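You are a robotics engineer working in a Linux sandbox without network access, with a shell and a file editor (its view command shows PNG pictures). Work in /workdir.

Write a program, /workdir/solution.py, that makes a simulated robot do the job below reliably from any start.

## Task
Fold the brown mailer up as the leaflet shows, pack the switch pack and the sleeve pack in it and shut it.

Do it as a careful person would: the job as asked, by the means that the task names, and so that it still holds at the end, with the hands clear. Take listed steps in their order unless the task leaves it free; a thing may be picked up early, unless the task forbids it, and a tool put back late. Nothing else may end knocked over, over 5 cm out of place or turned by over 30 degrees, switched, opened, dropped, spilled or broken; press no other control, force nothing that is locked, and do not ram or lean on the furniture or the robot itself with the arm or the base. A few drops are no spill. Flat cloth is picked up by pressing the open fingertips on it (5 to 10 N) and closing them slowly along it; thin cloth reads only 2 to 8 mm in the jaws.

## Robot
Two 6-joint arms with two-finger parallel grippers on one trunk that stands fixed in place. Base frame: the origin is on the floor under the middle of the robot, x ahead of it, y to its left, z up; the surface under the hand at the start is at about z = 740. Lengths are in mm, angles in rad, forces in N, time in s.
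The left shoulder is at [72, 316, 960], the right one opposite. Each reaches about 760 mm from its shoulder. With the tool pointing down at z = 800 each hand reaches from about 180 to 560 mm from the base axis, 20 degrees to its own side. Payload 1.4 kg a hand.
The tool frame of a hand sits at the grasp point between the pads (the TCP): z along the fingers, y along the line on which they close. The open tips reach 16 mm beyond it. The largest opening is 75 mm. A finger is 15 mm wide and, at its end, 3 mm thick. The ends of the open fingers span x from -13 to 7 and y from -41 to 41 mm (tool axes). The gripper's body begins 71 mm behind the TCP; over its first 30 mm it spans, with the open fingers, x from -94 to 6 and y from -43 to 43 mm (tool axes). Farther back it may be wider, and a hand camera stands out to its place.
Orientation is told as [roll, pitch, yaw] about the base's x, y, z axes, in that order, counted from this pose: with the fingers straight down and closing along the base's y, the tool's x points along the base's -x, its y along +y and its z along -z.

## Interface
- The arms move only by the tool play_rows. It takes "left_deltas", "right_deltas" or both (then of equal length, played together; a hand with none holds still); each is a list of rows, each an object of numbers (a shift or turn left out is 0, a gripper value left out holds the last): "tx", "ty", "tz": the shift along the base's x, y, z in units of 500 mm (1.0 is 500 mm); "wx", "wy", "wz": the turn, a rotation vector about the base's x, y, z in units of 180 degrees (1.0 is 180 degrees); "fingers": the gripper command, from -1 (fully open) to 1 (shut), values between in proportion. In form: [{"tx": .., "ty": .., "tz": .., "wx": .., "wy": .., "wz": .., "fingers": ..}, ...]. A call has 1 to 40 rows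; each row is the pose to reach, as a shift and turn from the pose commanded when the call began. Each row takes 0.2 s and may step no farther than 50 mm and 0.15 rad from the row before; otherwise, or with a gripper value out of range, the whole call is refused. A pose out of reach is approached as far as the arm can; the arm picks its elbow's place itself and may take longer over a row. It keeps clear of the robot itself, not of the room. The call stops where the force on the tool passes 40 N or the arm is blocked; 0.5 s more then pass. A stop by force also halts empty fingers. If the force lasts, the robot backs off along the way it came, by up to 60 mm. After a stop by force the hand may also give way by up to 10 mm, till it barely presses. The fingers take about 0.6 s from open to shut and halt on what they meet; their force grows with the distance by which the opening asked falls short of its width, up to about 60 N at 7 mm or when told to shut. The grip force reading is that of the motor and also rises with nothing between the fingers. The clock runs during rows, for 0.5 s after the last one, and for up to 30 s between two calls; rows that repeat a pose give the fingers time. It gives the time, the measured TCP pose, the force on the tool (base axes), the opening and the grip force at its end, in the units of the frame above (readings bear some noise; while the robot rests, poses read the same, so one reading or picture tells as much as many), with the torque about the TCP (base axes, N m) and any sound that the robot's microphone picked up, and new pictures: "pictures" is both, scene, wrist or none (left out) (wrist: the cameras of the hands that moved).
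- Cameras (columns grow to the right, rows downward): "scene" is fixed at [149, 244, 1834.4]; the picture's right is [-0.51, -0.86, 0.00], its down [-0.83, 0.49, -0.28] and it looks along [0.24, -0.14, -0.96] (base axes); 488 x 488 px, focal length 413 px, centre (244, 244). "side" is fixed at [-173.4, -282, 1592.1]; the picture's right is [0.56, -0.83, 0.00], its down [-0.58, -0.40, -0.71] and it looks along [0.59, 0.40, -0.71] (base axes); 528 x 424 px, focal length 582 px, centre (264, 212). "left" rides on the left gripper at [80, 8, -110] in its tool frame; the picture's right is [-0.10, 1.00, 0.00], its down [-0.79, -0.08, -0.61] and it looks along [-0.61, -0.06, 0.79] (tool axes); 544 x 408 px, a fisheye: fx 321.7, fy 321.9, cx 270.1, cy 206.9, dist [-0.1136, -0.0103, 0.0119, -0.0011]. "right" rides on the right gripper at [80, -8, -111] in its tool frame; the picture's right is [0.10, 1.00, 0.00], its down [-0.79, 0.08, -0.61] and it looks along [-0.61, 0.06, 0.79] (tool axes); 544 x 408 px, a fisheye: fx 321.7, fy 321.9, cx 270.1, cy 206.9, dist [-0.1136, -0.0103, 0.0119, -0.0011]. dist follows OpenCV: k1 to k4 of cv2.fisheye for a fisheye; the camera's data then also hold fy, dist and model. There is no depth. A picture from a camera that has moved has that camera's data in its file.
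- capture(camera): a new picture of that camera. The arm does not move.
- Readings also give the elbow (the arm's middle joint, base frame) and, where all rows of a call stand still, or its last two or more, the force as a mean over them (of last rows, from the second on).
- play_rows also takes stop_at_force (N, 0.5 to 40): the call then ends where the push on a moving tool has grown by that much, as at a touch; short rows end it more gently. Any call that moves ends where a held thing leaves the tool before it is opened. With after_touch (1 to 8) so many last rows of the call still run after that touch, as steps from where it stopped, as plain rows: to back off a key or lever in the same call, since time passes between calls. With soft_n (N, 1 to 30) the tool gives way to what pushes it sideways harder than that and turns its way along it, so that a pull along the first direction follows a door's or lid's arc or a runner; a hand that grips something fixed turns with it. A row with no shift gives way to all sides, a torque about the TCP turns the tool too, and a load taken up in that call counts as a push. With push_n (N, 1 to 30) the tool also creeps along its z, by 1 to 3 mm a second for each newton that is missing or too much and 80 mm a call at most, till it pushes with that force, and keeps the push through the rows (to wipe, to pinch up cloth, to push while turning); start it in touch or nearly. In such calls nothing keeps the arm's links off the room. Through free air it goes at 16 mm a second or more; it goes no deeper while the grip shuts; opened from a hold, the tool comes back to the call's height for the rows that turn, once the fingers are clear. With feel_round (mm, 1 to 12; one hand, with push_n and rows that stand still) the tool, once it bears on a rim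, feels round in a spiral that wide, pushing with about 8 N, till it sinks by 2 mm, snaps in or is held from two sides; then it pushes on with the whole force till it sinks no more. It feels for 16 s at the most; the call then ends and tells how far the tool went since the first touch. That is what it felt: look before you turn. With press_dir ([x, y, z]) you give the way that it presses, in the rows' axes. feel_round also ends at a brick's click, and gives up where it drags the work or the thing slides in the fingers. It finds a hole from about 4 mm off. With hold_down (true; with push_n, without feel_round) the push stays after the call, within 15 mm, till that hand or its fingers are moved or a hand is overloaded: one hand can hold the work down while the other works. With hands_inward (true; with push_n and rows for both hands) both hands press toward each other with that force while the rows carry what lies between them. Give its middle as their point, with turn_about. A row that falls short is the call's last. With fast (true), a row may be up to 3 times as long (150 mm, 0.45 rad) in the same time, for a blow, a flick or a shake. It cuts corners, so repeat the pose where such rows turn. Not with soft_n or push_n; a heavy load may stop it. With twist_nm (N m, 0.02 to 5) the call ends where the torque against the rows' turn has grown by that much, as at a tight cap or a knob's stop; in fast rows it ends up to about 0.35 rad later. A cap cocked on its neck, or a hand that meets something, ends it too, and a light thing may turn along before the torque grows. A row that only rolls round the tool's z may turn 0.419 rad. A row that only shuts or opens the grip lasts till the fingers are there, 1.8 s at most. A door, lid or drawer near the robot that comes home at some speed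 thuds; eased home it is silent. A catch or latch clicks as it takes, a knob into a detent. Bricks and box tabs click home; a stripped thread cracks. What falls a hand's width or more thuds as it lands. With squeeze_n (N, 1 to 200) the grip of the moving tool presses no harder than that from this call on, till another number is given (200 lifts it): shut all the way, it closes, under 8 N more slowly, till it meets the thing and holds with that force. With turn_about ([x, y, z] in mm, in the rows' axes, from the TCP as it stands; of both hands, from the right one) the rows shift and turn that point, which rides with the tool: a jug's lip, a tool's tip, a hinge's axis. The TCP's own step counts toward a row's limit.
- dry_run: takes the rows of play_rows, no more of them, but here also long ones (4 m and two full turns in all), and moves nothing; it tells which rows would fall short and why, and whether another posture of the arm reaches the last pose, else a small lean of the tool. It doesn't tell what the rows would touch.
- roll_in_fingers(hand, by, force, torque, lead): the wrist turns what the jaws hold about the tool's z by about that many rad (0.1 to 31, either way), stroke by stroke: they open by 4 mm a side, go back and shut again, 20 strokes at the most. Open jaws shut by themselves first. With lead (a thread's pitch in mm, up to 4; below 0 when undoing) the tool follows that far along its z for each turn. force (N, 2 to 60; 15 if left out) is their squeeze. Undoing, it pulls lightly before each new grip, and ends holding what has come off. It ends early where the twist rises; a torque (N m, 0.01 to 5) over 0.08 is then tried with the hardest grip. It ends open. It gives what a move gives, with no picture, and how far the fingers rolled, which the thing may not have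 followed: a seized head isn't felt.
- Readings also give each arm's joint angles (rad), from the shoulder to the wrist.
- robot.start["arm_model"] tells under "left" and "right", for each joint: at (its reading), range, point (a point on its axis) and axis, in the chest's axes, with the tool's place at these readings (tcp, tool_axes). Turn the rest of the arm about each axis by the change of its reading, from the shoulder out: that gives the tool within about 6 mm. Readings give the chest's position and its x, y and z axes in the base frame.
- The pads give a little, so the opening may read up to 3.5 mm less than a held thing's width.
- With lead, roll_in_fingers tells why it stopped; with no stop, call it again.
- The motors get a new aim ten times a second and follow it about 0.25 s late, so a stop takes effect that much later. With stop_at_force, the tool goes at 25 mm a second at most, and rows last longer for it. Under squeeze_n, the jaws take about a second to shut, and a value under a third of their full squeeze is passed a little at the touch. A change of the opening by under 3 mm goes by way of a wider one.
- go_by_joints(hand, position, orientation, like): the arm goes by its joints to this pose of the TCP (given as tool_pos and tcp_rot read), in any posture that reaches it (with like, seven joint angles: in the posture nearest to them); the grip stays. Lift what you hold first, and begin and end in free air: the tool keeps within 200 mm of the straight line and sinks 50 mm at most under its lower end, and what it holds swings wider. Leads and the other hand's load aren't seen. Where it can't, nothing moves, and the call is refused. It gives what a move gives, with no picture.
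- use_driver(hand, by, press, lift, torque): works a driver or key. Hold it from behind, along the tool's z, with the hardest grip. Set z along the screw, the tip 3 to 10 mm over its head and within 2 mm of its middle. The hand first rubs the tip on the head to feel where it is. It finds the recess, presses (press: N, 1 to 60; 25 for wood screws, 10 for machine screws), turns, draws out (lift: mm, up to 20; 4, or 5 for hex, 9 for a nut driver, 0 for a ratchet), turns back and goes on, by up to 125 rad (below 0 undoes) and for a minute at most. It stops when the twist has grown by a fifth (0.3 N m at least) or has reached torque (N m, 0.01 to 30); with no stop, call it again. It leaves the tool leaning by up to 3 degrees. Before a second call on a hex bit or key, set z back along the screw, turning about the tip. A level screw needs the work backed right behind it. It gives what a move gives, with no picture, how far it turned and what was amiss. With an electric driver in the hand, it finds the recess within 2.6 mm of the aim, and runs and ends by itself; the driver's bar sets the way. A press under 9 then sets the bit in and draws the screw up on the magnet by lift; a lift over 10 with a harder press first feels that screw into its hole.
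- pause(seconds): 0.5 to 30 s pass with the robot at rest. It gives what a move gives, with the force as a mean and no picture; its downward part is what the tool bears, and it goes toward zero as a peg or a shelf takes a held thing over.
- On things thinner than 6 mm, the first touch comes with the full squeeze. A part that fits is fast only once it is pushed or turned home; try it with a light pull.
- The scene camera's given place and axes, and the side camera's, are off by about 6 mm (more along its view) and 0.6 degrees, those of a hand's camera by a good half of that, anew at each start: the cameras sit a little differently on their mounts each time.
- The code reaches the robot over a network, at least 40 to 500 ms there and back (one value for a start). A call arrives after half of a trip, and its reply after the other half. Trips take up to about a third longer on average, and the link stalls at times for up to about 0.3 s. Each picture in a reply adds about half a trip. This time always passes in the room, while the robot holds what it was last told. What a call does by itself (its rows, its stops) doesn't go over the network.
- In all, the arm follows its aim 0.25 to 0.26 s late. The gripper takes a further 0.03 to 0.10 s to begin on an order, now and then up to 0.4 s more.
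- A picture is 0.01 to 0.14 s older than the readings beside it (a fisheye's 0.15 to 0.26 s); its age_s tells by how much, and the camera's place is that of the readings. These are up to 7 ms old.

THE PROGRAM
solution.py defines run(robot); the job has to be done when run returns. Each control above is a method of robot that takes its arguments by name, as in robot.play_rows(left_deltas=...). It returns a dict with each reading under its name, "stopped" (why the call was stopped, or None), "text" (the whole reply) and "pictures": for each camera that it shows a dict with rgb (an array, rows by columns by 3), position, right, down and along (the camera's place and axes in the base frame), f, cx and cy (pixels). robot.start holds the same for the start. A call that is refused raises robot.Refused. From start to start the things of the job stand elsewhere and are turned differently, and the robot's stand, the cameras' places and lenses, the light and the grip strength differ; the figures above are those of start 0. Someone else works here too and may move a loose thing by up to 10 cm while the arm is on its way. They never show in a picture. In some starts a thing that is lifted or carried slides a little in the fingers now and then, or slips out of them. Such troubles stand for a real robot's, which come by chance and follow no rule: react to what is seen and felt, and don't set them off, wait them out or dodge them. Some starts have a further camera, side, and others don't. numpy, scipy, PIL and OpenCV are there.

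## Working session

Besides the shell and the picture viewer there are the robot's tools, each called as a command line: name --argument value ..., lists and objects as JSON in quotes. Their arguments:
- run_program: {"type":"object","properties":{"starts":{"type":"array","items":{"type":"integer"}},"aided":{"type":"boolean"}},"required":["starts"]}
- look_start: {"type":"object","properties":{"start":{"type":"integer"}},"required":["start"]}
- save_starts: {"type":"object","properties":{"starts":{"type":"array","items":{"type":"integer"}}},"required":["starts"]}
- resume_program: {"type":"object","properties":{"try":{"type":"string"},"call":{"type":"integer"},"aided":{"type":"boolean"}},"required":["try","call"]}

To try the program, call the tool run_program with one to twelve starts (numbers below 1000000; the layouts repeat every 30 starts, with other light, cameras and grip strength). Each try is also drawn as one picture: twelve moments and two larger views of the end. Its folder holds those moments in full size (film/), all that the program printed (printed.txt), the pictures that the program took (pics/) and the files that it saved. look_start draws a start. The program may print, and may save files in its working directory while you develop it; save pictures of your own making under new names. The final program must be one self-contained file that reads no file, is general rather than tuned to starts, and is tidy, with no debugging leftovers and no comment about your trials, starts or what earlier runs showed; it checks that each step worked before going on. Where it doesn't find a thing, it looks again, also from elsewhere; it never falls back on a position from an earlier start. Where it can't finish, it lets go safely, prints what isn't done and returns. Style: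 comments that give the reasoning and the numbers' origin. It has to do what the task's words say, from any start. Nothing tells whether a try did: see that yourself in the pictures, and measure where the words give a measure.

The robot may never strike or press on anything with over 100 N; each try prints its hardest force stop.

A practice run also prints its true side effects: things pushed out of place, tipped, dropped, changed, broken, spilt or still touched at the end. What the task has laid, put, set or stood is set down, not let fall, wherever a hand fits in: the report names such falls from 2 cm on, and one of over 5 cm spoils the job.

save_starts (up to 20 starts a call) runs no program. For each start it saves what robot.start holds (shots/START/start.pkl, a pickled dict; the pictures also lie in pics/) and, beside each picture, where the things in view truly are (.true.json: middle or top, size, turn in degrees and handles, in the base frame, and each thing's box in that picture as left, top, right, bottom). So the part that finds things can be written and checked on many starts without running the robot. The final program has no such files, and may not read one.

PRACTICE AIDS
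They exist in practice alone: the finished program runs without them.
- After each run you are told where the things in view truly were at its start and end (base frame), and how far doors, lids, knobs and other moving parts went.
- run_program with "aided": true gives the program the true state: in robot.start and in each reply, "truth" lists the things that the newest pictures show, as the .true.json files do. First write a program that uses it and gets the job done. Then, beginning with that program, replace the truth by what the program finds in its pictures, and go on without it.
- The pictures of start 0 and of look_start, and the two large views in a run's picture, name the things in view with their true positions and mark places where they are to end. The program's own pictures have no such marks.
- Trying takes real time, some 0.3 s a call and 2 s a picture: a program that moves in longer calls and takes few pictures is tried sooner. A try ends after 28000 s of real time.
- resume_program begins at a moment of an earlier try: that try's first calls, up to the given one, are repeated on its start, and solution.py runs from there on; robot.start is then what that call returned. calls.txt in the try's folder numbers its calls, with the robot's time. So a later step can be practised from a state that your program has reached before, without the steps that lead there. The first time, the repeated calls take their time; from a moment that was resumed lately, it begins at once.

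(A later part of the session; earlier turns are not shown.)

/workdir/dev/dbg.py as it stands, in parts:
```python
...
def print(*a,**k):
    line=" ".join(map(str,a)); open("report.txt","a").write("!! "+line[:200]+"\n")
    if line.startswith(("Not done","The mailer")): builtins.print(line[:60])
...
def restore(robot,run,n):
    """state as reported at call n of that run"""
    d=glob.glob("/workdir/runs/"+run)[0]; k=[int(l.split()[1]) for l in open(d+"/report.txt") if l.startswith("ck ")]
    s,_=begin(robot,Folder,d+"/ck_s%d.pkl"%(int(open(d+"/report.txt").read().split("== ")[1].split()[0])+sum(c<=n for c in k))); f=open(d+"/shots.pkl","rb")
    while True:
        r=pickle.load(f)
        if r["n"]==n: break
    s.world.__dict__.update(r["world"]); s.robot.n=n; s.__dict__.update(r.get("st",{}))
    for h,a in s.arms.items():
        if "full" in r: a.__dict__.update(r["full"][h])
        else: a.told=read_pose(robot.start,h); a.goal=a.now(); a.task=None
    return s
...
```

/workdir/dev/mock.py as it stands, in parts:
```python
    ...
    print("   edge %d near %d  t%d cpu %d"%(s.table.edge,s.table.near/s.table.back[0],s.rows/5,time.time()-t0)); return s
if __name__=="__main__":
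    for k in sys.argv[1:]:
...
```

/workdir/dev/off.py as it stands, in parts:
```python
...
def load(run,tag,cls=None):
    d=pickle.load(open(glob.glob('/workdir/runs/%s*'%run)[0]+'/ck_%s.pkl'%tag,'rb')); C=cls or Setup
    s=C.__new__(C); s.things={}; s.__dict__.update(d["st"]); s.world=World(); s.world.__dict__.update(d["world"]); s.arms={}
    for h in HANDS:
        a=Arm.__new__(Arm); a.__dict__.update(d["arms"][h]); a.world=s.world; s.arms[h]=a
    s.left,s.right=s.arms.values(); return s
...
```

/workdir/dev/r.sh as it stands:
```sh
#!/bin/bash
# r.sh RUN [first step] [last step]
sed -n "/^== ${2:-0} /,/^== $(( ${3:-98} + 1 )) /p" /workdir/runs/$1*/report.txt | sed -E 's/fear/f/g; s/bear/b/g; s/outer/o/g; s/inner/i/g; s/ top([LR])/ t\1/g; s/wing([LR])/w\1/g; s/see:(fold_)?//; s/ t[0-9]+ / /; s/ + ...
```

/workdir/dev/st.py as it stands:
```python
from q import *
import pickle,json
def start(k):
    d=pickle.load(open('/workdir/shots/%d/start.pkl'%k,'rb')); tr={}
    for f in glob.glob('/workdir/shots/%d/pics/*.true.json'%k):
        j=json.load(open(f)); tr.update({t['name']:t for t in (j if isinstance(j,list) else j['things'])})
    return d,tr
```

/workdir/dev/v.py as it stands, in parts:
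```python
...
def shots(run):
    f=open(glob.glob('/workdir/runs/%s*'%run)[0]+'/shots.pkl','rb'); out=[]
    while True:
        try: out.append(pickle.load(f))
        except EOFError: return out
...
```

View /workdir/runs/081_start59/film.png

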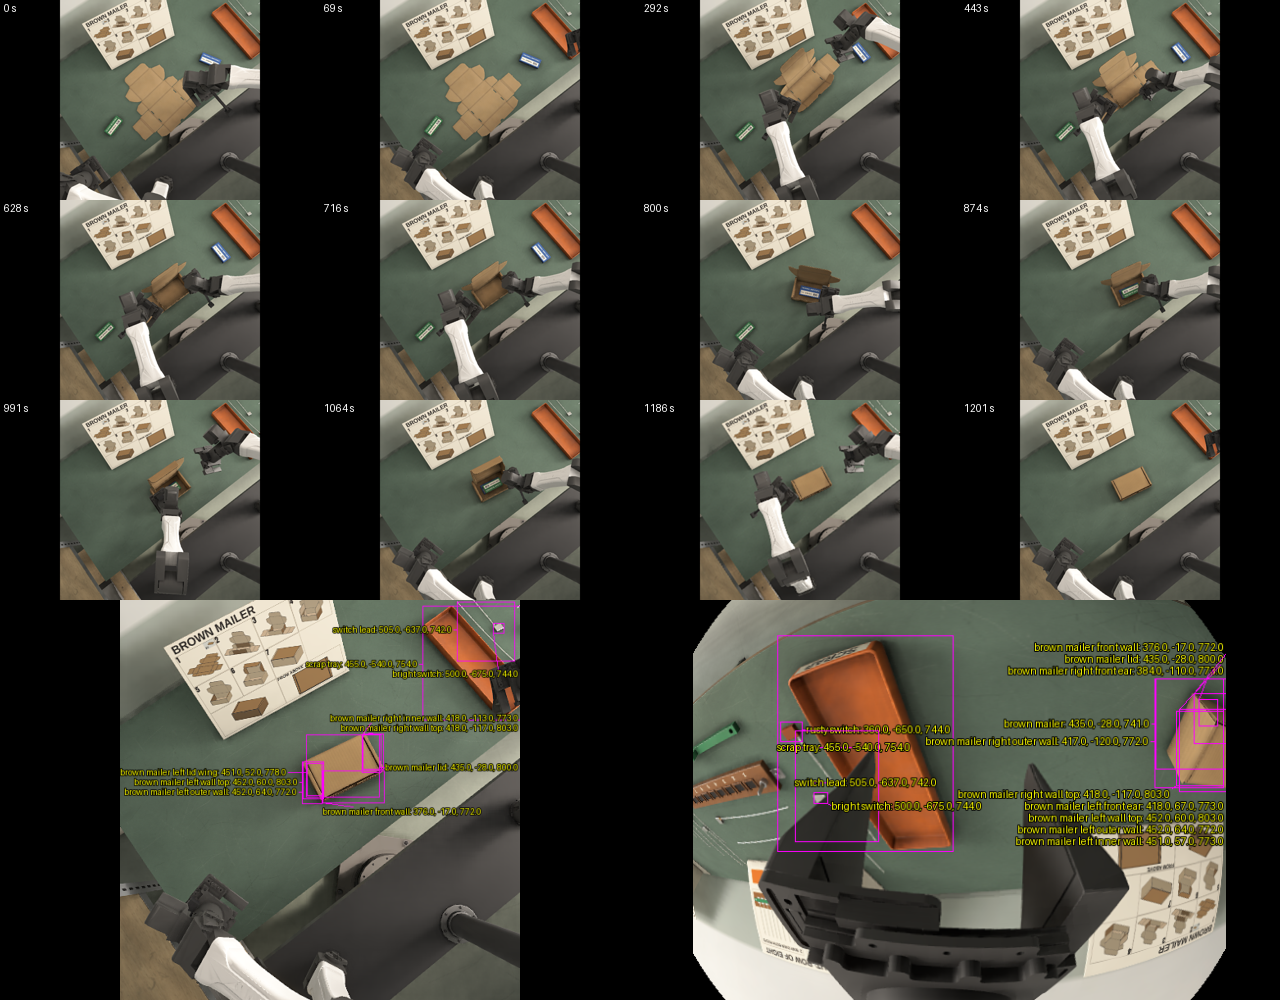

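```bash
cd /workdir/dev; cat > hist.py <<'E'
import pickle,sys,glob
def recs(d):
    f=open(d+"/shots.pkl","rb")
    while True:
        try: yield pickle.load(f)
        except EOFError: return
if __name__=="__main__":
    from st import *
    for d in sorted(glob.glob("/workdir/runs/"+sys.argv[1]+"*")):
        for name in sys.argv[3:]:
            last=-99; out=[]
            for r in recs(d):
                v=r["truth"].get(name)
                if v is not None and v>float(sys.argv[2]) and abs(v-last)>0.9: out.append("%d %s=%.0f"%(r["n"],r["tag"].replace("see:",""),v)); last=v
            print(d[-7:],name,"; ".join(out))
E
python3 hist.py 081 70 topR topL | cut -c1-230
```

```text
start33 topR 251 fold_side=80; 266 fold_side=89; 338 pack=87; 440 crease_lid=86
start33 topL 280 fold_side=81; 299 slide=93; 304 pack=91; 431 slide=89
start41 topR 246 fold_side=81; 260 fold_side=90; 352 pack=88; 406 fold_wing=88; 431 crease_lid=86
start41 topL 274 fold_side=81; 293 slide=88; 298 pack=86
start43 topR 251 fold_side=80; 268 fold_side=88; 357 pack=86; 436 crease_lid=85
start43 topL 286 fold_side=81; 305 slide=87; 310 pack=86
start45 topR 241 fold_side=80; 256 fold_side=92; 338 pack=90
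start45 topL 270 fold_side=80; 286 slide=93; 291 pack=91; 407 crease_lid=90
start47 topR 262 fold_side=81; 279 fold_side=85
start47 topL 297 fold_side=81; 313 slide=90; 318 pack=89; 445 slide=87
start49 topR 252 fold_side=80; 266 fold_side=86; 335 pack=85; 406 fold_wing=84
start49 topL 280 fold_side=81; 296 slide=87; 301 pack=86
start50 topR 271 fold_side=82; 285 fold_side=83; 401 top=84
start50 topL 299 fold_side=80; 318 slide=94; 323 pack=92; 450 crease_lid=90
start51 topR 258 fold_side=81; 272 fold_side=90; 286 recover=89; 362 pack=88; 455 top=87
start51 topL 304 fold_side=80; 322 slide=94; 327 pack=92; 450 crease_lid=90
start55 topR 228 fold_side=81; 245 fold_side=90; 278 slide=89; 387 fold_wing=88; 412 crease_lid=86
start55 topL 259 fold_side=82; 278 slide=93; 283 pack=92; 407 slide=90
start56 topR 233 fold_side=80; 247 fold_side=86; 321 pack=84
start56 topL 261 fold_side=81; 280 slide=92; 285 pack=90; 412 crease_lid=89
start58 topR 242 fold_side=81; 258 fold_side=89; 332 pack=87; 427 crease_lid=86
start58 topL 276 fold_side=81; 293 slide=91; 298 pack=90; 422 slide=88
start59 topR 266 fold_side=80; 283 fold_side=92; 297 recover=91; 315 fold_side=92; 334 slide=91; 393 pack=90; 472 crease_lid=88
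start59 topL 315 fold_side=82; 334 slide=93; 339 pack=92; 467 slide=90
```

```bash
cd /workdir; bash dev/r.sh 081_start59 11 11 | cut -c1-190; bash dev/r.sh 081_start51 11 11 | cut -c1-190;  bash dev/r.sh 081_start50 17 18 | cut -c1-150
```

```text
== 11 fold the left side wall
283 side 0.88 394,1,0 e(-2,3,0) bR=90 iR=88/94 tR=92/86
285 pry 0.92 395,1,1 e(-1,3,1) iR=88/94 tR=92/86
287 pry 0.57 396,1,0 e(-0,3,0) iL=7/-0 iR=88/94 oL=8/0 tL=46/11 tR=92/86
!! fold the left side wall: the side wall is 2.2 mm thick
297 recover 0.85 400,-3,-1 e(-1,2,1) fL=89 iL=0/8 iR=88/94 oL=0 tL=28/22 tR=91/86
305 side 0.80 398,-4,-1 e(-2,1,1) iL=0/8 iR=89/94 tL=28/21 tR=91/86
!!    # 311 heard: click, click
315 side 0.84 400,-5,-1 e(-2,1,1) iL=97 iR=88/94 tL=82/89 tR=92/86
ck 323 t729
== 12 pack the switch pack
== 11 fold the left side wall
272 side 0.92 423,2,-3 e(-14,4,0) fL=94/90 iR=91/94 tR=90/86
274 pry 0.92 425,3,-2 e(-12,5,1) fL=94/90
276 pry 0.52 427,2,-2 e(-11,4,1) fL=94/90 iL=8/-0 oL=8/0 tL=43/11
!! fold the left side wall: the side wall is 2.1 mm thick
286 recover 0.83 426,3,-3 e(-13,3,-0) fL=90 iL=2/11 oL=-0 tL=26/18
294 side 0.88 425,4,-3 e(-14,5,-0) iL=2/11 tL=26/18
!!    # 300 heard: click, click
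304 side 0.84 428,1,-4 e(-13,3,0) iL=99/94 oL=90 tL=80/86
ck 311 t737
== 12 pack the switch pack
== 17 crease the lid
450 crease_lid 0.75 411,-6,-2 e(1,-10,-2) iL=89/94 tL=90/86
455 top L (-32,8,77) m(-2,8,-5) op0.1 411,-6,-2 e(-1,-17,-2) back=91 lid=84 tuck=56
462 crease_lid 0.79 414,-0,-2 e(2,-11,-2) iL=89/94 lid=53 tL=90/86
ck 463 t1038
== 18 shut the lid
469 tuck_in R (115,47,5) m(-2,-3,-6) op55.8 414,-0,-2 e(2,-11,-2) 
475 tuck_in R (110,48,4) m(0,-2,0) op55.5 414,-0,-2 e(3,-11,-2) 
479 tuck_in L (-22,1,120) m(-3,-4,0) op60.0 414,-0,-2 e(3,-11,-2) tuck=116
!!    # 480 left hand out of reach, approached as far as the arm can: row 5 (row 5: the arm would meet the other arm; short by 2.0 mm and 0.105 rad)
!! shut the lid: left hand out of reach, approached as far as the arm can: row 5 (row 5: the arm would meet the other arm; short by 2.0 mm and 0.105 r
487 recover 0.84 413,-1,-2 e(2,-12,-2) iL=89/94 lid=44 tL=90/86 tuck=69/56
493 tuck_in R (114,36,6) m(-3,-2,-5) op55.7 413,-1,-2 e(2,-12,-2) 
499 tuck_in R (110,37,3) m(0,-1,-1) op55.8 413,-1,-2 e(3,-12,-2) 
506 tuck_in L (-13,3,136) m(0,-1,3) op60.4 413,-1,-2 e(3,-12,-2) tuck=120
!!    # 507 left hand out of reach, approached as far as the arm can: row 6 (row 6: the arm would meet the other arm; short by 3.0 mm and 0.14 rad)
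!! shut the lid: left hand out of reach, approached as far as the arm can: row 6 (row 6: the arm would meet the other arm; short by 3.0 mm and 0.14 ra
514 recover 0.79 412,-1,-2 e(2,-12,-2) iL=89/94 tL=90/86 tuck=71/56
520 tuck_in R (113,23,5) m(-4,-3,-6) op56.0 412,-1,-2 e(2,-12,-2) 
526 tuck_in R (109,24,3) m(-1,-2,-1) op56.0 412,-1,-2 e(3,-12,-1) 
531 tuck_in L (-13,0,136) m(0,-4,4) op60.1 412,-1,-2 e(2,-12,-1) lid=41 tuck=118
534 tuck_in L (-32,0,79) m(0,-4,2) op44.0 412,-1,-2 e(3,-12,-1) lid=71 tuck=112
537 tuck_in L (-41,5,74) m(2,1,-4) op56.3 412,-1,-2 e(3,-12,-1) lid=81 tuck=98
542 top L (-40,6,71) m(4,1,4) op55.9 412,-1,-2 e(3,-12,-1) lid=91 tuck=88
550 shut_lid 0.78 412,-0,-3 e(2,-11,-2) iL=89/94 lid=92/85 tL=90/86
554 shut_lid 0.80 412,-0,-3 e(2,-11,-2) iL=89/94 tL=90/86
ck 555 t1191
!! The mailer is folded, packed and shut.
```

```bash
cd /workdir/dev; python3 v.py 081_start59 3 0.8 285:left 287:left 297:left; grep -n "^28[4-9]\|^29[0-3]" ../runs/081_start59/calls.txt | cut -c1-150; grep "^28[6-9]\|^29[0-1]" ../runs/081_start59/joints.txt | sed 's/| mv.*| F/F/' | cut -c1-140; grep -h "see:pry" ../runs/081*/report.txt | grep -o "top[LR]=[0-9][0-9]\?/\?[0-9]*" | awk -F'[=/]' '$2<70' | tr '\n' ' '
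```

```text
284:284 637.4 s play_rows
285:285 637.4 s capture
286:286 643.9 s play_rows
287:287 644.0 s capture
288:288 650.3 s play_rows
289:289 657.8 s play_rows
290:290 661.1 s play_rows
291:291 663.9 s play_rows
292:292 666.9 s play_rows
293:293 670.4 s play_rows
286 l 29 F   0.00   0.00   0.00 | felt   2.30  -1.10  -1.90 | miss  -1.99   1.22  -1.94 | q   0.41   0.26   2.18   0.28   1.65   0.35
288 l 26 F   0.00   0.00   0.00 | felt   0.90  -6.70   2.90 | miss -13.27 -21.95  10.21 | q  -0.25   0.58   2.50  -0.46   0.61   0.23
289 l 34 F   0.00   0.00   0.00 | felt  -0.40   0.10   1.30 | miss   2.29   5.19  -2.84 | q   0.69   0.46   2.16   0.03   1.93   0.57
290 l 14 F   0.00   0.00   0.00 | felt   0.70  -3.90  -0.40 | miss   1.76   0.09  -3.16 | q   0.69   0.50   2.18  -0.04   1.91   0.56
291 l 10 F   0.00   0.00   0.00 | felt   0.50   0.30  -2.50 | miss   3.02   6.00  -2.78 | q   0.72   0.26   2.16   0.24   1.94   0.59
topR=25 topL=25 topR=24 topL=26 topR=3 topR=25 topL=3 topL=25 topR=25 topL=24 topR=3 topR=24 topL=4 topL=26 topR=24 topL=23 topR=26 topL=27/11 topR=26 topL=43/11 topR=25/30 topL=24/27 topR=5 topR=22 topL=18/21 topR=25 topL=3 topL=26 topR=4 topR=24/28 topL=46/11 
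```

View /workdir/dev/a.png

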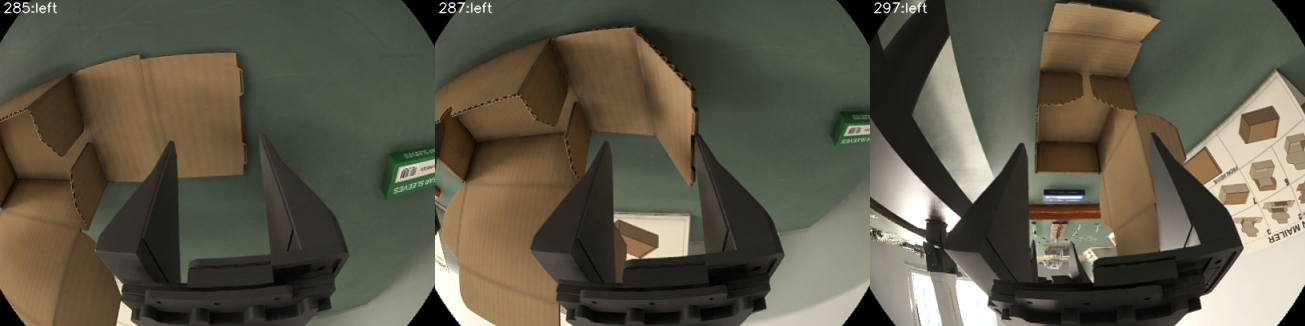

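```bash
cd /workdir/dev; python3 - <<'E'
from st import *
from hist import recs
import glob
for d in sorted(glob.glob("/workdir/runs/081*")):
    out=[]
    R=[r for r in recs(d) if r["tag"]=="tuck_in" and "M" in r["truth"]]
    m0=np.array(R[0]["truth"]["M"])
    for r in R[1:]:
        m=np.array(r["truth"]["M"])-m0; out.append("%.0f,%.0f,%.1f l%.0f t%.0f"%(m[0],m[1],m[3],r["truth"].get("lid",0),r["truth"].get("tuck",0)))
    print(d[-7:]," | ".join(out[-4:]))
E
cat fo.py
```

```text
start33 -2,1,-1.0 l53 t54 | -2,0,-1.0 l50 t117 | -2,1,-1.0 l70 t115 | -2,1,-1.0 l77 t100
start41 0,0,0.0 l52 t53 | 0,0,0.0 l51 t115 | 0,1,-1.0 l71 t111 | 0,1,-1.0 l78 t99
start43 0,0,0.0 l53 t56 | 0,0,0.0 l51 t116 | -1,0,0.0 l69 t114 | -1,0,0.0 l79 t99
start45 -1,0,0.0 l53 t54 | 0,0,0.0 l51 t113 | -1,1,0.0 l71 t110 | -1,1,0.0 l79 t99
start47 0,0,0.0 l53 t55 | 1,0,0.0 l52 t115 | 1,1,0.0 l68 t113 | 1,1,-1.0 l77 t100
start49 0,0,0.0 l52 t61 | 1,-1,0.0 l49 t113 | 0,0,0.0 l70 t109 | 0,0,0.0 l78 t100
start50 -3,0,-1.0 l43 t71 | -2,0,-1.0 l41 t118 | -3,0,-1.0 l71 t112 | -3,0,-1.0 l81 t98
start51 -1,0,0.0 l52 t61 | -1,0,0.0 l44 t119 | 1,1,1.0 l70 t111 | 0,2,1.0 l74 t102
start55 0,0,0.0 l52 t54 | 0,0,0.0 l51 t112 | 0,0,0.0 l70 t110 | -1,0,0.0 l77 t100
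start56 -1,0,0.0 l53 t54 | -1,0,1.0 l52 t117 | -1,0,0.0 l70 t113 | -1,0,0.0 l76 t100
start58 0,0,0.0 l52 t60 | 2,0,0.0 l50 t113 | 2,1,0.0 l70 t110 | 2,1,-1.0 l77 t100
start59 0,0,0.0 l52 t54 | 2,-1,0.0 l51 t114 | 2,0,-1.0 l72 t109 | 1,0,-1.0 l76 t98
from v import *
def folder(r,tag=None,n=None,k=-1):
    s=[x for x in shots(r) if x['tag']==tag or x['n']==n][k]
    f=Folder.__new__(Folder); f.world=mkworld(s); f.arms={}
    c=pickle.load(open(glob.glob('/workdir/runs/%s'%r)[0]+'/ck_s5.pkl','rb')); f.__dict__.update(c['st']); f.__dict__.update(s['st']); f.table=Table.__new__(Table); f.table.__dict__.update(f.tab)
    for n_,P in list(f.packs.items()): f.note_pack(n_,P)
    for h in HANDS: a=Arm.__new__(Arm); a.__dict__.update(s['full'][h]); a.world=f.world; f.arms[h]=a
    f.left,f.right=f.arms.values(); f.shot=s; return f
def dense(sol):
    sol=np.array(sol); s=np.linspace(0,.5,7)[:,None]
    return (sol[:,:,None,None]*s+sol[:,None,:,None]*(1-s)).reshape(len(sol),-1,3)
def gap(A,B):
    a,b=dense(A),dense(B); d,j=cKDTree(b.reshape(-1,3)).query(a.reshape(-1,3)); i=d.argmin(); return "%d:%s/%s"%(d[i],PART[i//a.shape[1]],PART[j[i]//b.shape[1]])
def told(a,T,F,op):
    l=chain(a.hand,a.command(T,np.array(F,float))); return [*apply(l[-1],hand_solids(op)),*arm_solids(l)]
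```

```bash
cd /workdir; cat src/a_kin.py src/b_model.py src/c_x_things.py
```

```text
import functools
import itertools
import os
import re
os.environ.setdefault("OPENBLAS_NUM_THREADS", "1")
import numpy as np
import cv2
from scipy import ndimage, optimize
from scipy.spatial import ConvexHull, cKDTree
from scipy.spatial.transform import Rotation as Rot

TABLE = 740.0
HANDS = ("left", "right")
SIGN = {"left": 1.0, "right": -1.0}
DOWN = np.diag([-1.0, 1.0, -1.0])      # tool axes with the fingers straight down
X, Y, Z = np.eye(3)
rad, deg = np.radians, np.degrees


def unit(v):
    v = np.asarray(v, float)
    return v / np.linalg.norm(v)


def turn(axis, degrees):
    """Rotation matrix about an axis."""
    return cv2.Rodrigues(unit(axis) * rad(float(degrees)))[0]


def rotvec(R):
    return Rot.from_matrix(R).as_rotvec()


def from_rotvec(w):
    return cv2.Rodrigues(np.array(w, float))[0]


def pose(R=None, p=(0, 0, 0)):
    T = np.eye(4)
    if R is not None:
        T[:3, :3] = R
    T[:3, 3] = p
    return T


def inv(T):
    return pose(T[:3, :3].T, -T[:3, :3].T @ T[:3, 3])


def apply(T, pts):
    return np.asarray(pts, float) @ T[:3, :3].T + T[:3, 3]


def shifted(T, by):
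    return pose(None, by) @ T


def wrap(degrees):
    return (degrees + 180) % 360 - 180


def between(A, B, s):
    return pose(from_rotvec(s * rotvec(B[:3, :3] @ A[:3, :3].T)) @ A[:3, :3], A[:3, 3] + s * (B[:3, 3] - A[:3, 3]))


LIMITS = np.array([[-2.58, 3.01], [-1.53, 2.05], [0.42, 3.05], [-1.535, 1.535], [0.035, 3.106], [-2.059, 2.059]])


def joints_for(hand, T):
    """The six joint angles that put the TCP at T (elbow up), or None out of reach."""
    s = SIGN[hand]
    x, z = T[:3, 0], T[:3, 2]
    w = T[:3, 3] - 166.3 * z - 44.0 * x - (60.0, 300.0 * s, 960.0)
    a = np.arctan2(w[1], w[0])
    ahead, side = np.array([np.cos(a), np.sin(a), 0]), np.array([-np.sin(a), np.cos(a), 0])
    pitch = np.arctan2(-z[2], z @ ahead)
    swing = np.arcsin(np.clip(z @ side, -1, 1))
    r, h = w @ ahead - 20 - 74 * np.cos(pitch), w[2] + 74 * np.sin(pitch)
    d, fore = np.hypot(r, h), np.hypot(245, 60)
    if d > 264 + fore - 1 or d < 40:
        return None
    q2 = np.arctan2(r, h) - np.arccos((264 ** 2 + d * d - fore ** 2) / (2 * 264 * d))
    q3 = np.arccos((d * d - 264 ** 2 - fore ** 2) / (2 * 264 * fore)) + np.arctan2(60, 245)
    x0 = -np.sin(pitch) * ahead - np.cos(pitch) * Z
    roll = np.arctan2(np.cross(x0, x) @ z, x0 @ x)
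    return np.array([-s * a, q2, q3, pitch + np.pi / 2 - q2 - q3, np.pi / 2 + s * swing, -s * roll])


def chain(hand, q):
    """Frames of the six joints and the TCP for these joint angles."""
    s = SIGN[hand]
    steps = (((60, 300 * s, 960), -s * Z * q[0]), ((20, 0, 0), Y * q[1]), ((0, 0, 264), Y * (q[2] - np.pi / 2)),
             ((245, 0, 60), Y * q[3]), ((74, 0, 0), s * Z * (q[4] - np.pi / 2)), ((0, 0, 0), -s * X * q[5]),
             ((166.3, 0, -44), Y * np.pi / 2))
    T, frames = np.eye(4), []
    for p, w in steps:
        T = T @ pose(from_rotvec(w), p)
        frames.append(T)
    return frames


def read_pose(reply, hand):
    return pose(Rot.from_euler("xyz", reply[hand + "_tcp_rot"]).as_matrix() @ DOWN, reply[hand + "_tool_pos"])


def read_joints(reply, hand):
    return np.delete(np.array(reply[hand + "_joint angles"], float), 2)


TIP = np.array([0.0, 0.0, 16.0])
STIFF = np.array([80, 80, 80, 10, 10, 10.0])
DRAG = rad([0.27, 0.68, 0.5, 0.4, 0.46, 0.43])
SAG = np.array([0, 0, 0.04, 0, 0.08, 0])
MASSES = ((1, 1.47, (0, 0, 132)), (2, 0.98, (120, 0, 55)), (3, 0.47, (60, 0, 50)), (4, 0.4, (0, 0, 0)),
          (5, 0.7, (70, 0, 0)))


def joint_axes(hand, links):
    s = SIGN[hand]
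    return (np.array([T[:3, :3] @ a for T, a in zip(links, (-s * Z, Y, Y, Y, s * Z, -s * X))]),
            np.array([T[:3, 3] for T in links[:6]]))


def jacobian(hand, links, point):
    """Metres that a point of the tool goes for each radian of each joint (6 x 3)."""
    axes, origins = joint_axes(hand, links)
    return np.cross(axes, point - origins) / 1000


def weight_torques(hand, links):
    axes, origins = joint_axes(hand, links)
    out = np.zeros(6)
    for k, mass, centre in MASSES:
        arm = apply(links[k], centre) - origins[:k + 1]
        out[:k + 1] += 9.81e-3 * mass * (axes[:k + 1, 0] * arm[:, 1] - axes[:k + 1, 1] * arm[:, 0])
    return out


HALF = 1.5


def _mirror(points):
    return [(-u, v) for u, v in reversed(points)]


def _flip(points):
    return [(u, -v) for u, v in reversed(points)]


def _panels():
    ear = [(90, 59.7), (138, 59.7), (142.3, 64), (142.3, 100), (117.5, 114), (90, 115.8)]
    wing = [(82, 121), (93, 123), (105, 130), (117, 142.3), (134, 166), (134, 202), (82, 221)]
    inner = [(220.5, 20), (223, 21), (223, 39), (220.5, 40), (220.5, 51), (161.1, 53.5)]
    tuck = [(77.5, 227), (77.5, 262), (74.8, 272), (67.5, 279.3), (57.5, 282)]
    front = [(4, -107.4), (9, -111), (11, -117.4), (90, -117.4), (90, -56.5)]

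    def box(u0, u1, v0, v1):
        return [(u0, v0), (u1, v0), (u1, v1), (u0, v1)]
    out = {"floor": (None, (0, 0), X, box(-93.2, 93.2, -56.5, 56.5)),
           "front": ("floor", (0, -56.5), -X, front + _mirror(front)),
           "back": ("floor", (0, 56.5), X, box(-90, 90, 56.5, 117.4)),
           "lid": ("back", (0, 117.4), X, box(-82, 82, 117.4, 227)),
           "tuck": ("lid", (0, 227), X, tuck + _mirror(tuck))}
    for s, tag in ((1, "R"), (-1, "L")):
        for name, parent, u, outline in (
                ("fear", "front", 90, _flip(ear)), ("bear", "back", 90, ear), ("wing", "lid", 82, wing),
                ("outer", "floor", 93.2, box(93.2, 154.2, -58, 58)),
                ("top", "outer" + tag, 154.2, box(154.2, 161.1, -53.5, 53.5)),
                ("inner", "top" + tag, 161.1, _flip(inner) + inner)):
            out[name + tag] = (parent, (s * u, 0), -s * Y, outline if s > 0 else _mirror(outline))
    return out


PANELS = _panels()
NAMES = list(PANELS)
OUTLINES = {name: np.concatenate([np.linspace((*a, 0), (*b, 0), 5)[1:] for a, b in zip(p[3], np.roll(p[3], -1, 0))])
            for name, p in PANELS.items()}
SLOTS = [[(s * 87 + a, t * 30 + b) for a, b in ((-2.2, -12), (-2.2, 12), (2.2, 12), (2.2, -12))]
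         for s in (1, -1) for t in (1, -1)]


# What a side flap's three creases spring back to, from a fold that was barely begun to a latched one.
SHAPES = {"side" + tag: ([part + tag for part in ("outer", "top", "inner")],
                         [(0, 8, 0), (12, 14, 0), (25, 25, 0), (40, 30, 0), (48, 50, 10), (50, 50, 40), (51, 42, 66),
                          (51, 56, 66), (90, 81, 99)]) for tag in "LR"}
# The lid after a try to shut it: sprung open, or with the tuck flap ever farther down behind the front wall.
SHAPES["closure"] = ["lid", "tuck"], [(54, 48), (54, 58), (54, 68), (63, 108), (70, 104), (78, 99), (85, 94), (91, 88)]


def _labels():
    im = np.full((1200, 1200), 255, np.uint8)
    for i, outline in [(i, p[3]) for i, p in enumerate(PANELS.values())] + [(255, s) for s in SLOTS]:
        cv2.fillPoly(im, [np.round((np.array(outline) + 300) * 2).astype(np.int32)], i)
    return im


LABELS = _labels()


def panel_at(uv):
    k = np.clip(np.nan_to_num(uv + 300) * 2 + 0.5, 0, 1199).astype(int)
    return LABELS[k[..., 1], k[..., 0]]


def _rim():
    rows = []
    for i, outline in [(i, p[3]) for i, p in enumerate(PANELS.values())] + [(0, s) for s in SLOTS]:
        pts = np.array(outline, float)
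        for a, b in zip(pts, np.roll(pts, -1, 0)):
            n, t = int(round(np.linalg.norm(b - a) / 5)), unit(b - a)
            for k in range(n):
                p = a + (b - a) * (k + 0.5) / n
                other = panel_at(p + 1.0 * np.array([t[1], -t[0]]))
                if other == 255 or other > i and PANELS[NAMES[other]][0] == NAMES[i]:
                    rows.append((i, other, *p, 0, *t, 0))
    rows = np.array(rows)
    return rows[:, 0].astype(int), rows[:, 1].astype(int), rows[:, 2:5], rows[:, 5:8]


RIM_PANEL, RIM_NEXT, RIM_AT, RIM_ALONG = _rim()


def _skin():
    grid = np.stack(np.meshgrid(np.arange(-224, 224, 7.0), np.arange(-118, 284, 7.0), [0.0]), -1).reshape(-1, 3)
    return {name: np.r_[grid[panel_at(grid[:, :2]) == i], RIM_AT[RIM_PANEL == i]] for i, name in enumerate(NAMES)}


SKIN = _skin()


def frames(M, angles):
    out = {}
    for name, (parent, at, axis, _) in PANELS.items():
        if parent is None:
            out[name] = M
        else:
            R, p = from_rotvec(axis * rad(angles.get(name, 0.0))), np.array([*at, 0.0])
            out[name] = out[parent] @ pose(R, p - R @ p)
    return out


def hand_solids(opening):
    def slab(z, x0, x1, y0, y1):
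        return [(x, y, z) for x in (x0, x1) for y in (y0, y1)]
    cuts = ((16, -5, 2.5), (-15, -26, 5.5), (-38, -45, 14), (-55, -70, 21), (-66, -94, 21), (-75, -94, 21))
    out = []
    for s in (1, -1):
        rings = [slab(z, x, 6, s * opening / 2, s * (opening / 2 + t)) for z, x, t in cuts]
        out += [a + b for a, b in zip(rings, rings[1:])]
    out += [slab(-68, -94, 6, -43, 43) + slab(-101, -94, 6, -43, 43),
            slab(-101, -74, -14, -30, 30) + slab(-200, -74, -14, -30, 30),
            slab(-112, -14, 80, -12, 12) + slab(-126, -14, 80, -12, 12),
            slab(-100, 74, 108, -21, 21) + slab(-138, 74, 108, -21, 21)]
    return np.array(out, float)


# Each pack: its size, the mix of log colours that brings out its ink, and what full ink gives in that mix.
GREEN, BLUE, RED = np.array([(-0.5, 1, -0.5), (-0.5, -0.5, 1), (1, -1, 0)])
PACKS = {"switch pack": (np.array([115, 54, 18.0]), BLUE, 0.3), "sleeve pack": (np.array([105, 46, 17.0]), GREEN, 0.12)}


def tint(view, xs, ys, z):
    """A plan of the log colours less those of the green bench top, which takes out the light and the colour cast."""
    colour, seen = view.plan(xs, ys, z)
    light = np.log(colour + 8)
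    if seen.sum() < 50:
        return 0 * light, seen
    green = light @ GREEN
    return (light - np.median(light[seen & (green >= np.percentile(green[seen], 55))], 0)) * seen[..., None], seen


def square(centre, reach, cell):
    return [c + np.arange(-reach, reach + 0.1, cell) for c in centre[:2]]


def best_match(images, patterns):
    """The best sum of the images' correlations with their patterns, and the cell under the patterns' middle."""
    total = sum(cv2.matchTemplate(im.astype(np.float32), p.astype(np.float32), cv2.TM_CCORR)
                for im, p in zip(images, patterns))
    _, score, _, (col, row) = cv2.minMaxLoc(total)
    return score, row + len(patterns[0]) // 2, col + len(patterns[0]) // 2


def find_mailer(view, world, reach, yaws):
    """Where the mailer's shape, folded as believed, best covers the brown in a picture from above:
    how well (1 is fully), x, y and yaw."""
    cell, half, M, eye = 4.0, 340, world.ground(), view.T[:3, 3]
    xs, ys = square(M[:3, 3], reach + half, cell)
    light, seen = tint(view, xs, ys, TABLE)
    # Card is redder than the bench by about 0.4, the orange tray by about 0.9.
    card = np.clip((0.25 - abs(light @ RED - 0.45)) * 12, -1, 1) * seen
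    outlines = [apply(inv(M) @ F, [(*p, 0) for p in PANELS[name][3]]) for name, F in world.panels().items()]
    best = (-1,)
    for yaw in yaws:
        shape = np.zeros((int(2 * half / cell) + 1,) * 2, np.float32)
        for outline in outlines:
            ray = apply(pose(turn(Z, yaw), M[:3, 3]), outline) - eye
            shadow = eye + ray * (TABLE - eye[2]) / ray[:, 2:] - M[:3, 3]
            cv2.fillPoly(shape, [np.round((shadow[:, 1::-1] + half) / cell).astype(np.int32)], 1)
        ring = cv2.dilate(shape, np.ones((9, 9), np.uint8)) - shape
        score, row, col = best_match([card, card.clip(0)], [shape / shape.sum(), -ring / shape.sum()])
        best = max(best, (score, xs[row], ys[col], yaw))
    return best


def find_pack(view, name, centre, reach, under=TABLE):
    """The pose of a pack that lies on the level `under` within reach of centre, or None.
    Its top is inked, with a white label along one half."""
    (length, width, height), mix, full = PACKS[name]
    yaws = np.arange(0, 360, 10.0)
    for cell in (3.0, 1.5):
        xs, ys = square(centre, max(reach + 75, 150), cell)
        light, _ = tint(view, xs, ys, under + height)
        near = abs(xs - centre[0]) <= reach + 75
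        light, xs, ys = light[near][:, near], xs[near], ys[near]
        images = np.clip(light @ mix / full, 0, 1), np.clip(light.min(2) / 0.35, 0, 1)
        best = (-1,)
        for yaw in yaws:
            a, b, _ = np.moveaxis(mesh(*square((0, 0), 75, cell), 0) @ turn(Z, yaw), 2, 0)
            outside = np.maximum(abs(a) - length / 2, abs(b) - width / 2)
            label = (abs(a) < 0.455 * length) & (abs(b + 0.19 * width) < 0.24 * width)
            inked, ring = (outside < 0) & ~label, (outside > 2) & (outside < 14)
            inked, label, ring = (mask / mask.sum() for mask in (inked, label, ring))
            score, row, col = best_match(images, (inked - (label + ring) / 2, (label - ring) / 2))
            best = max(best, (score, xs[row], ys[col], yaw))
        # A white strip with no ink round it scores 0.5 at the most.
        if best[0] < 0.55:
            return None
        centre, reach, yaws = best[1:3], 9, best[3] + np.arange(-8, 9, 2.0)
    return pose(turn(Z, best[3]), (*centre, under + height / 2))


class Table:
    """What a picture from above shows of the table: its front edge, the leaflet, the tray and the bare top."""

    def __init__(self, view):
        self.cell = 5.0
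        self.xs, self.ys = np.arange(100, 1000, self.cell), np.arange(-750, 750, self.cell)
        light, seen = tint(view, self.xs, self.ys, TABLE)
        light = cv2.blur(light, (3, 3))
        places = mesh(self.xs, self.ys, TABLE)

        def biggest(mask, least):
            blobs = ndimage.label(ndimage.binary_opening(ndimage.binary_fill_holes(mask), np.ones((least, least))))[0]
            return (blobs > 0) & (blobs == np.bincount(blobs[blobs > 0], minlength=1).argmax())
        # The table stands square to the robot. Its edges are where the count of cells with the top's colour,
        # less those with another, is greatest. Card may overhang, so it counts for neither. A much lighter green
        # is the floor in front, but to the sides it may be sunlight on the top.
        green, pale = (light @ GREEN > -0.045) & (abs(light @ RED) < 0.12), light.mean(2) > 0.4
        vote = np.where(green & ~pale, 1, -1) * (seen & (light @ RED < 0.2))
        self.edge = self.xs[vote[self.xs < 550][:, abs(self.ys) < 380].sum(1).cumsum().argmin()]
        count = (vote * ~(green & pale))[abs(self.xs - self.edge - 130) < 110].sum(0).cumsum()
        self.unseen = places[~seen][::7]
        self.ends = self.ys[[count[:len(count) // 2].argmin(), count.argmax()]]
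        self.leaflet = self._tent(places[biggest((light.min(2) > 0.3) & (light @ GREEN < -0.05) & (places[..., 0] > 520)
                                                 & (abs(places[..., 1]) < 400), 3)])
        tray = biggest(light @ RED > 0.65, 5)
        self.tray = places[::2, ::2][tray[::2, ::2]] + 28 * Z

    def under(self, places):
        """Which of these places (x, y) are on the table, in front of the leaflet."""
        x, y = np.moveaxis(places, -1, 0)
        return (x > self.edge) & (places @ self.back[:2] < self.near) & (self.ends[0] < y) & (y < self.ends[1])

    def leaflet_gap(self, points):
        """How far these points stay in front of the leaflet."""
        return (self.near + 0.27 * (points[:, 2] - TABLE) - points @ self.back).min()

    def _tent(self, white):
        """Points on the leaflet, a tent of 280 mm height: its foot is the long near side of the white patch."""
        self.back, self.near = X, self.edge + 400
        if len(white) < 300:
            return np.zeros((0, 3))
        white = white[white[:, 0] < white[:, 0].min() + 130]
        hull = white[cv2.convexHull(white[:, :2].astype(np.float32), returnPoints=False)[:, 0]]
        backs = [turn(Z, a) @ X for a in range(-25, 26)]
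        back = max(backs, key=lambda d: (white @ d < (hull @ d).min() + 14).sum())
        along, near = np.cross(Z, back), (hull @ back).min()
        self.back, self.near = back, near
        foot = white[white @ back < near + 30] @ along
        # It leans back by more than the 15 degrees that are allowed for.
        return np.array([(near + 0.27 * h + depth) * back + a * along + (TABLE + h) * Z
                         for k, a in enumerate(np.linspace(foot.min(), foot.max(), 23)) for h in range(0, 281, 14)
                         for depth in (range(0, 150, 20) if k % 22 == 0 else (0,))])
```

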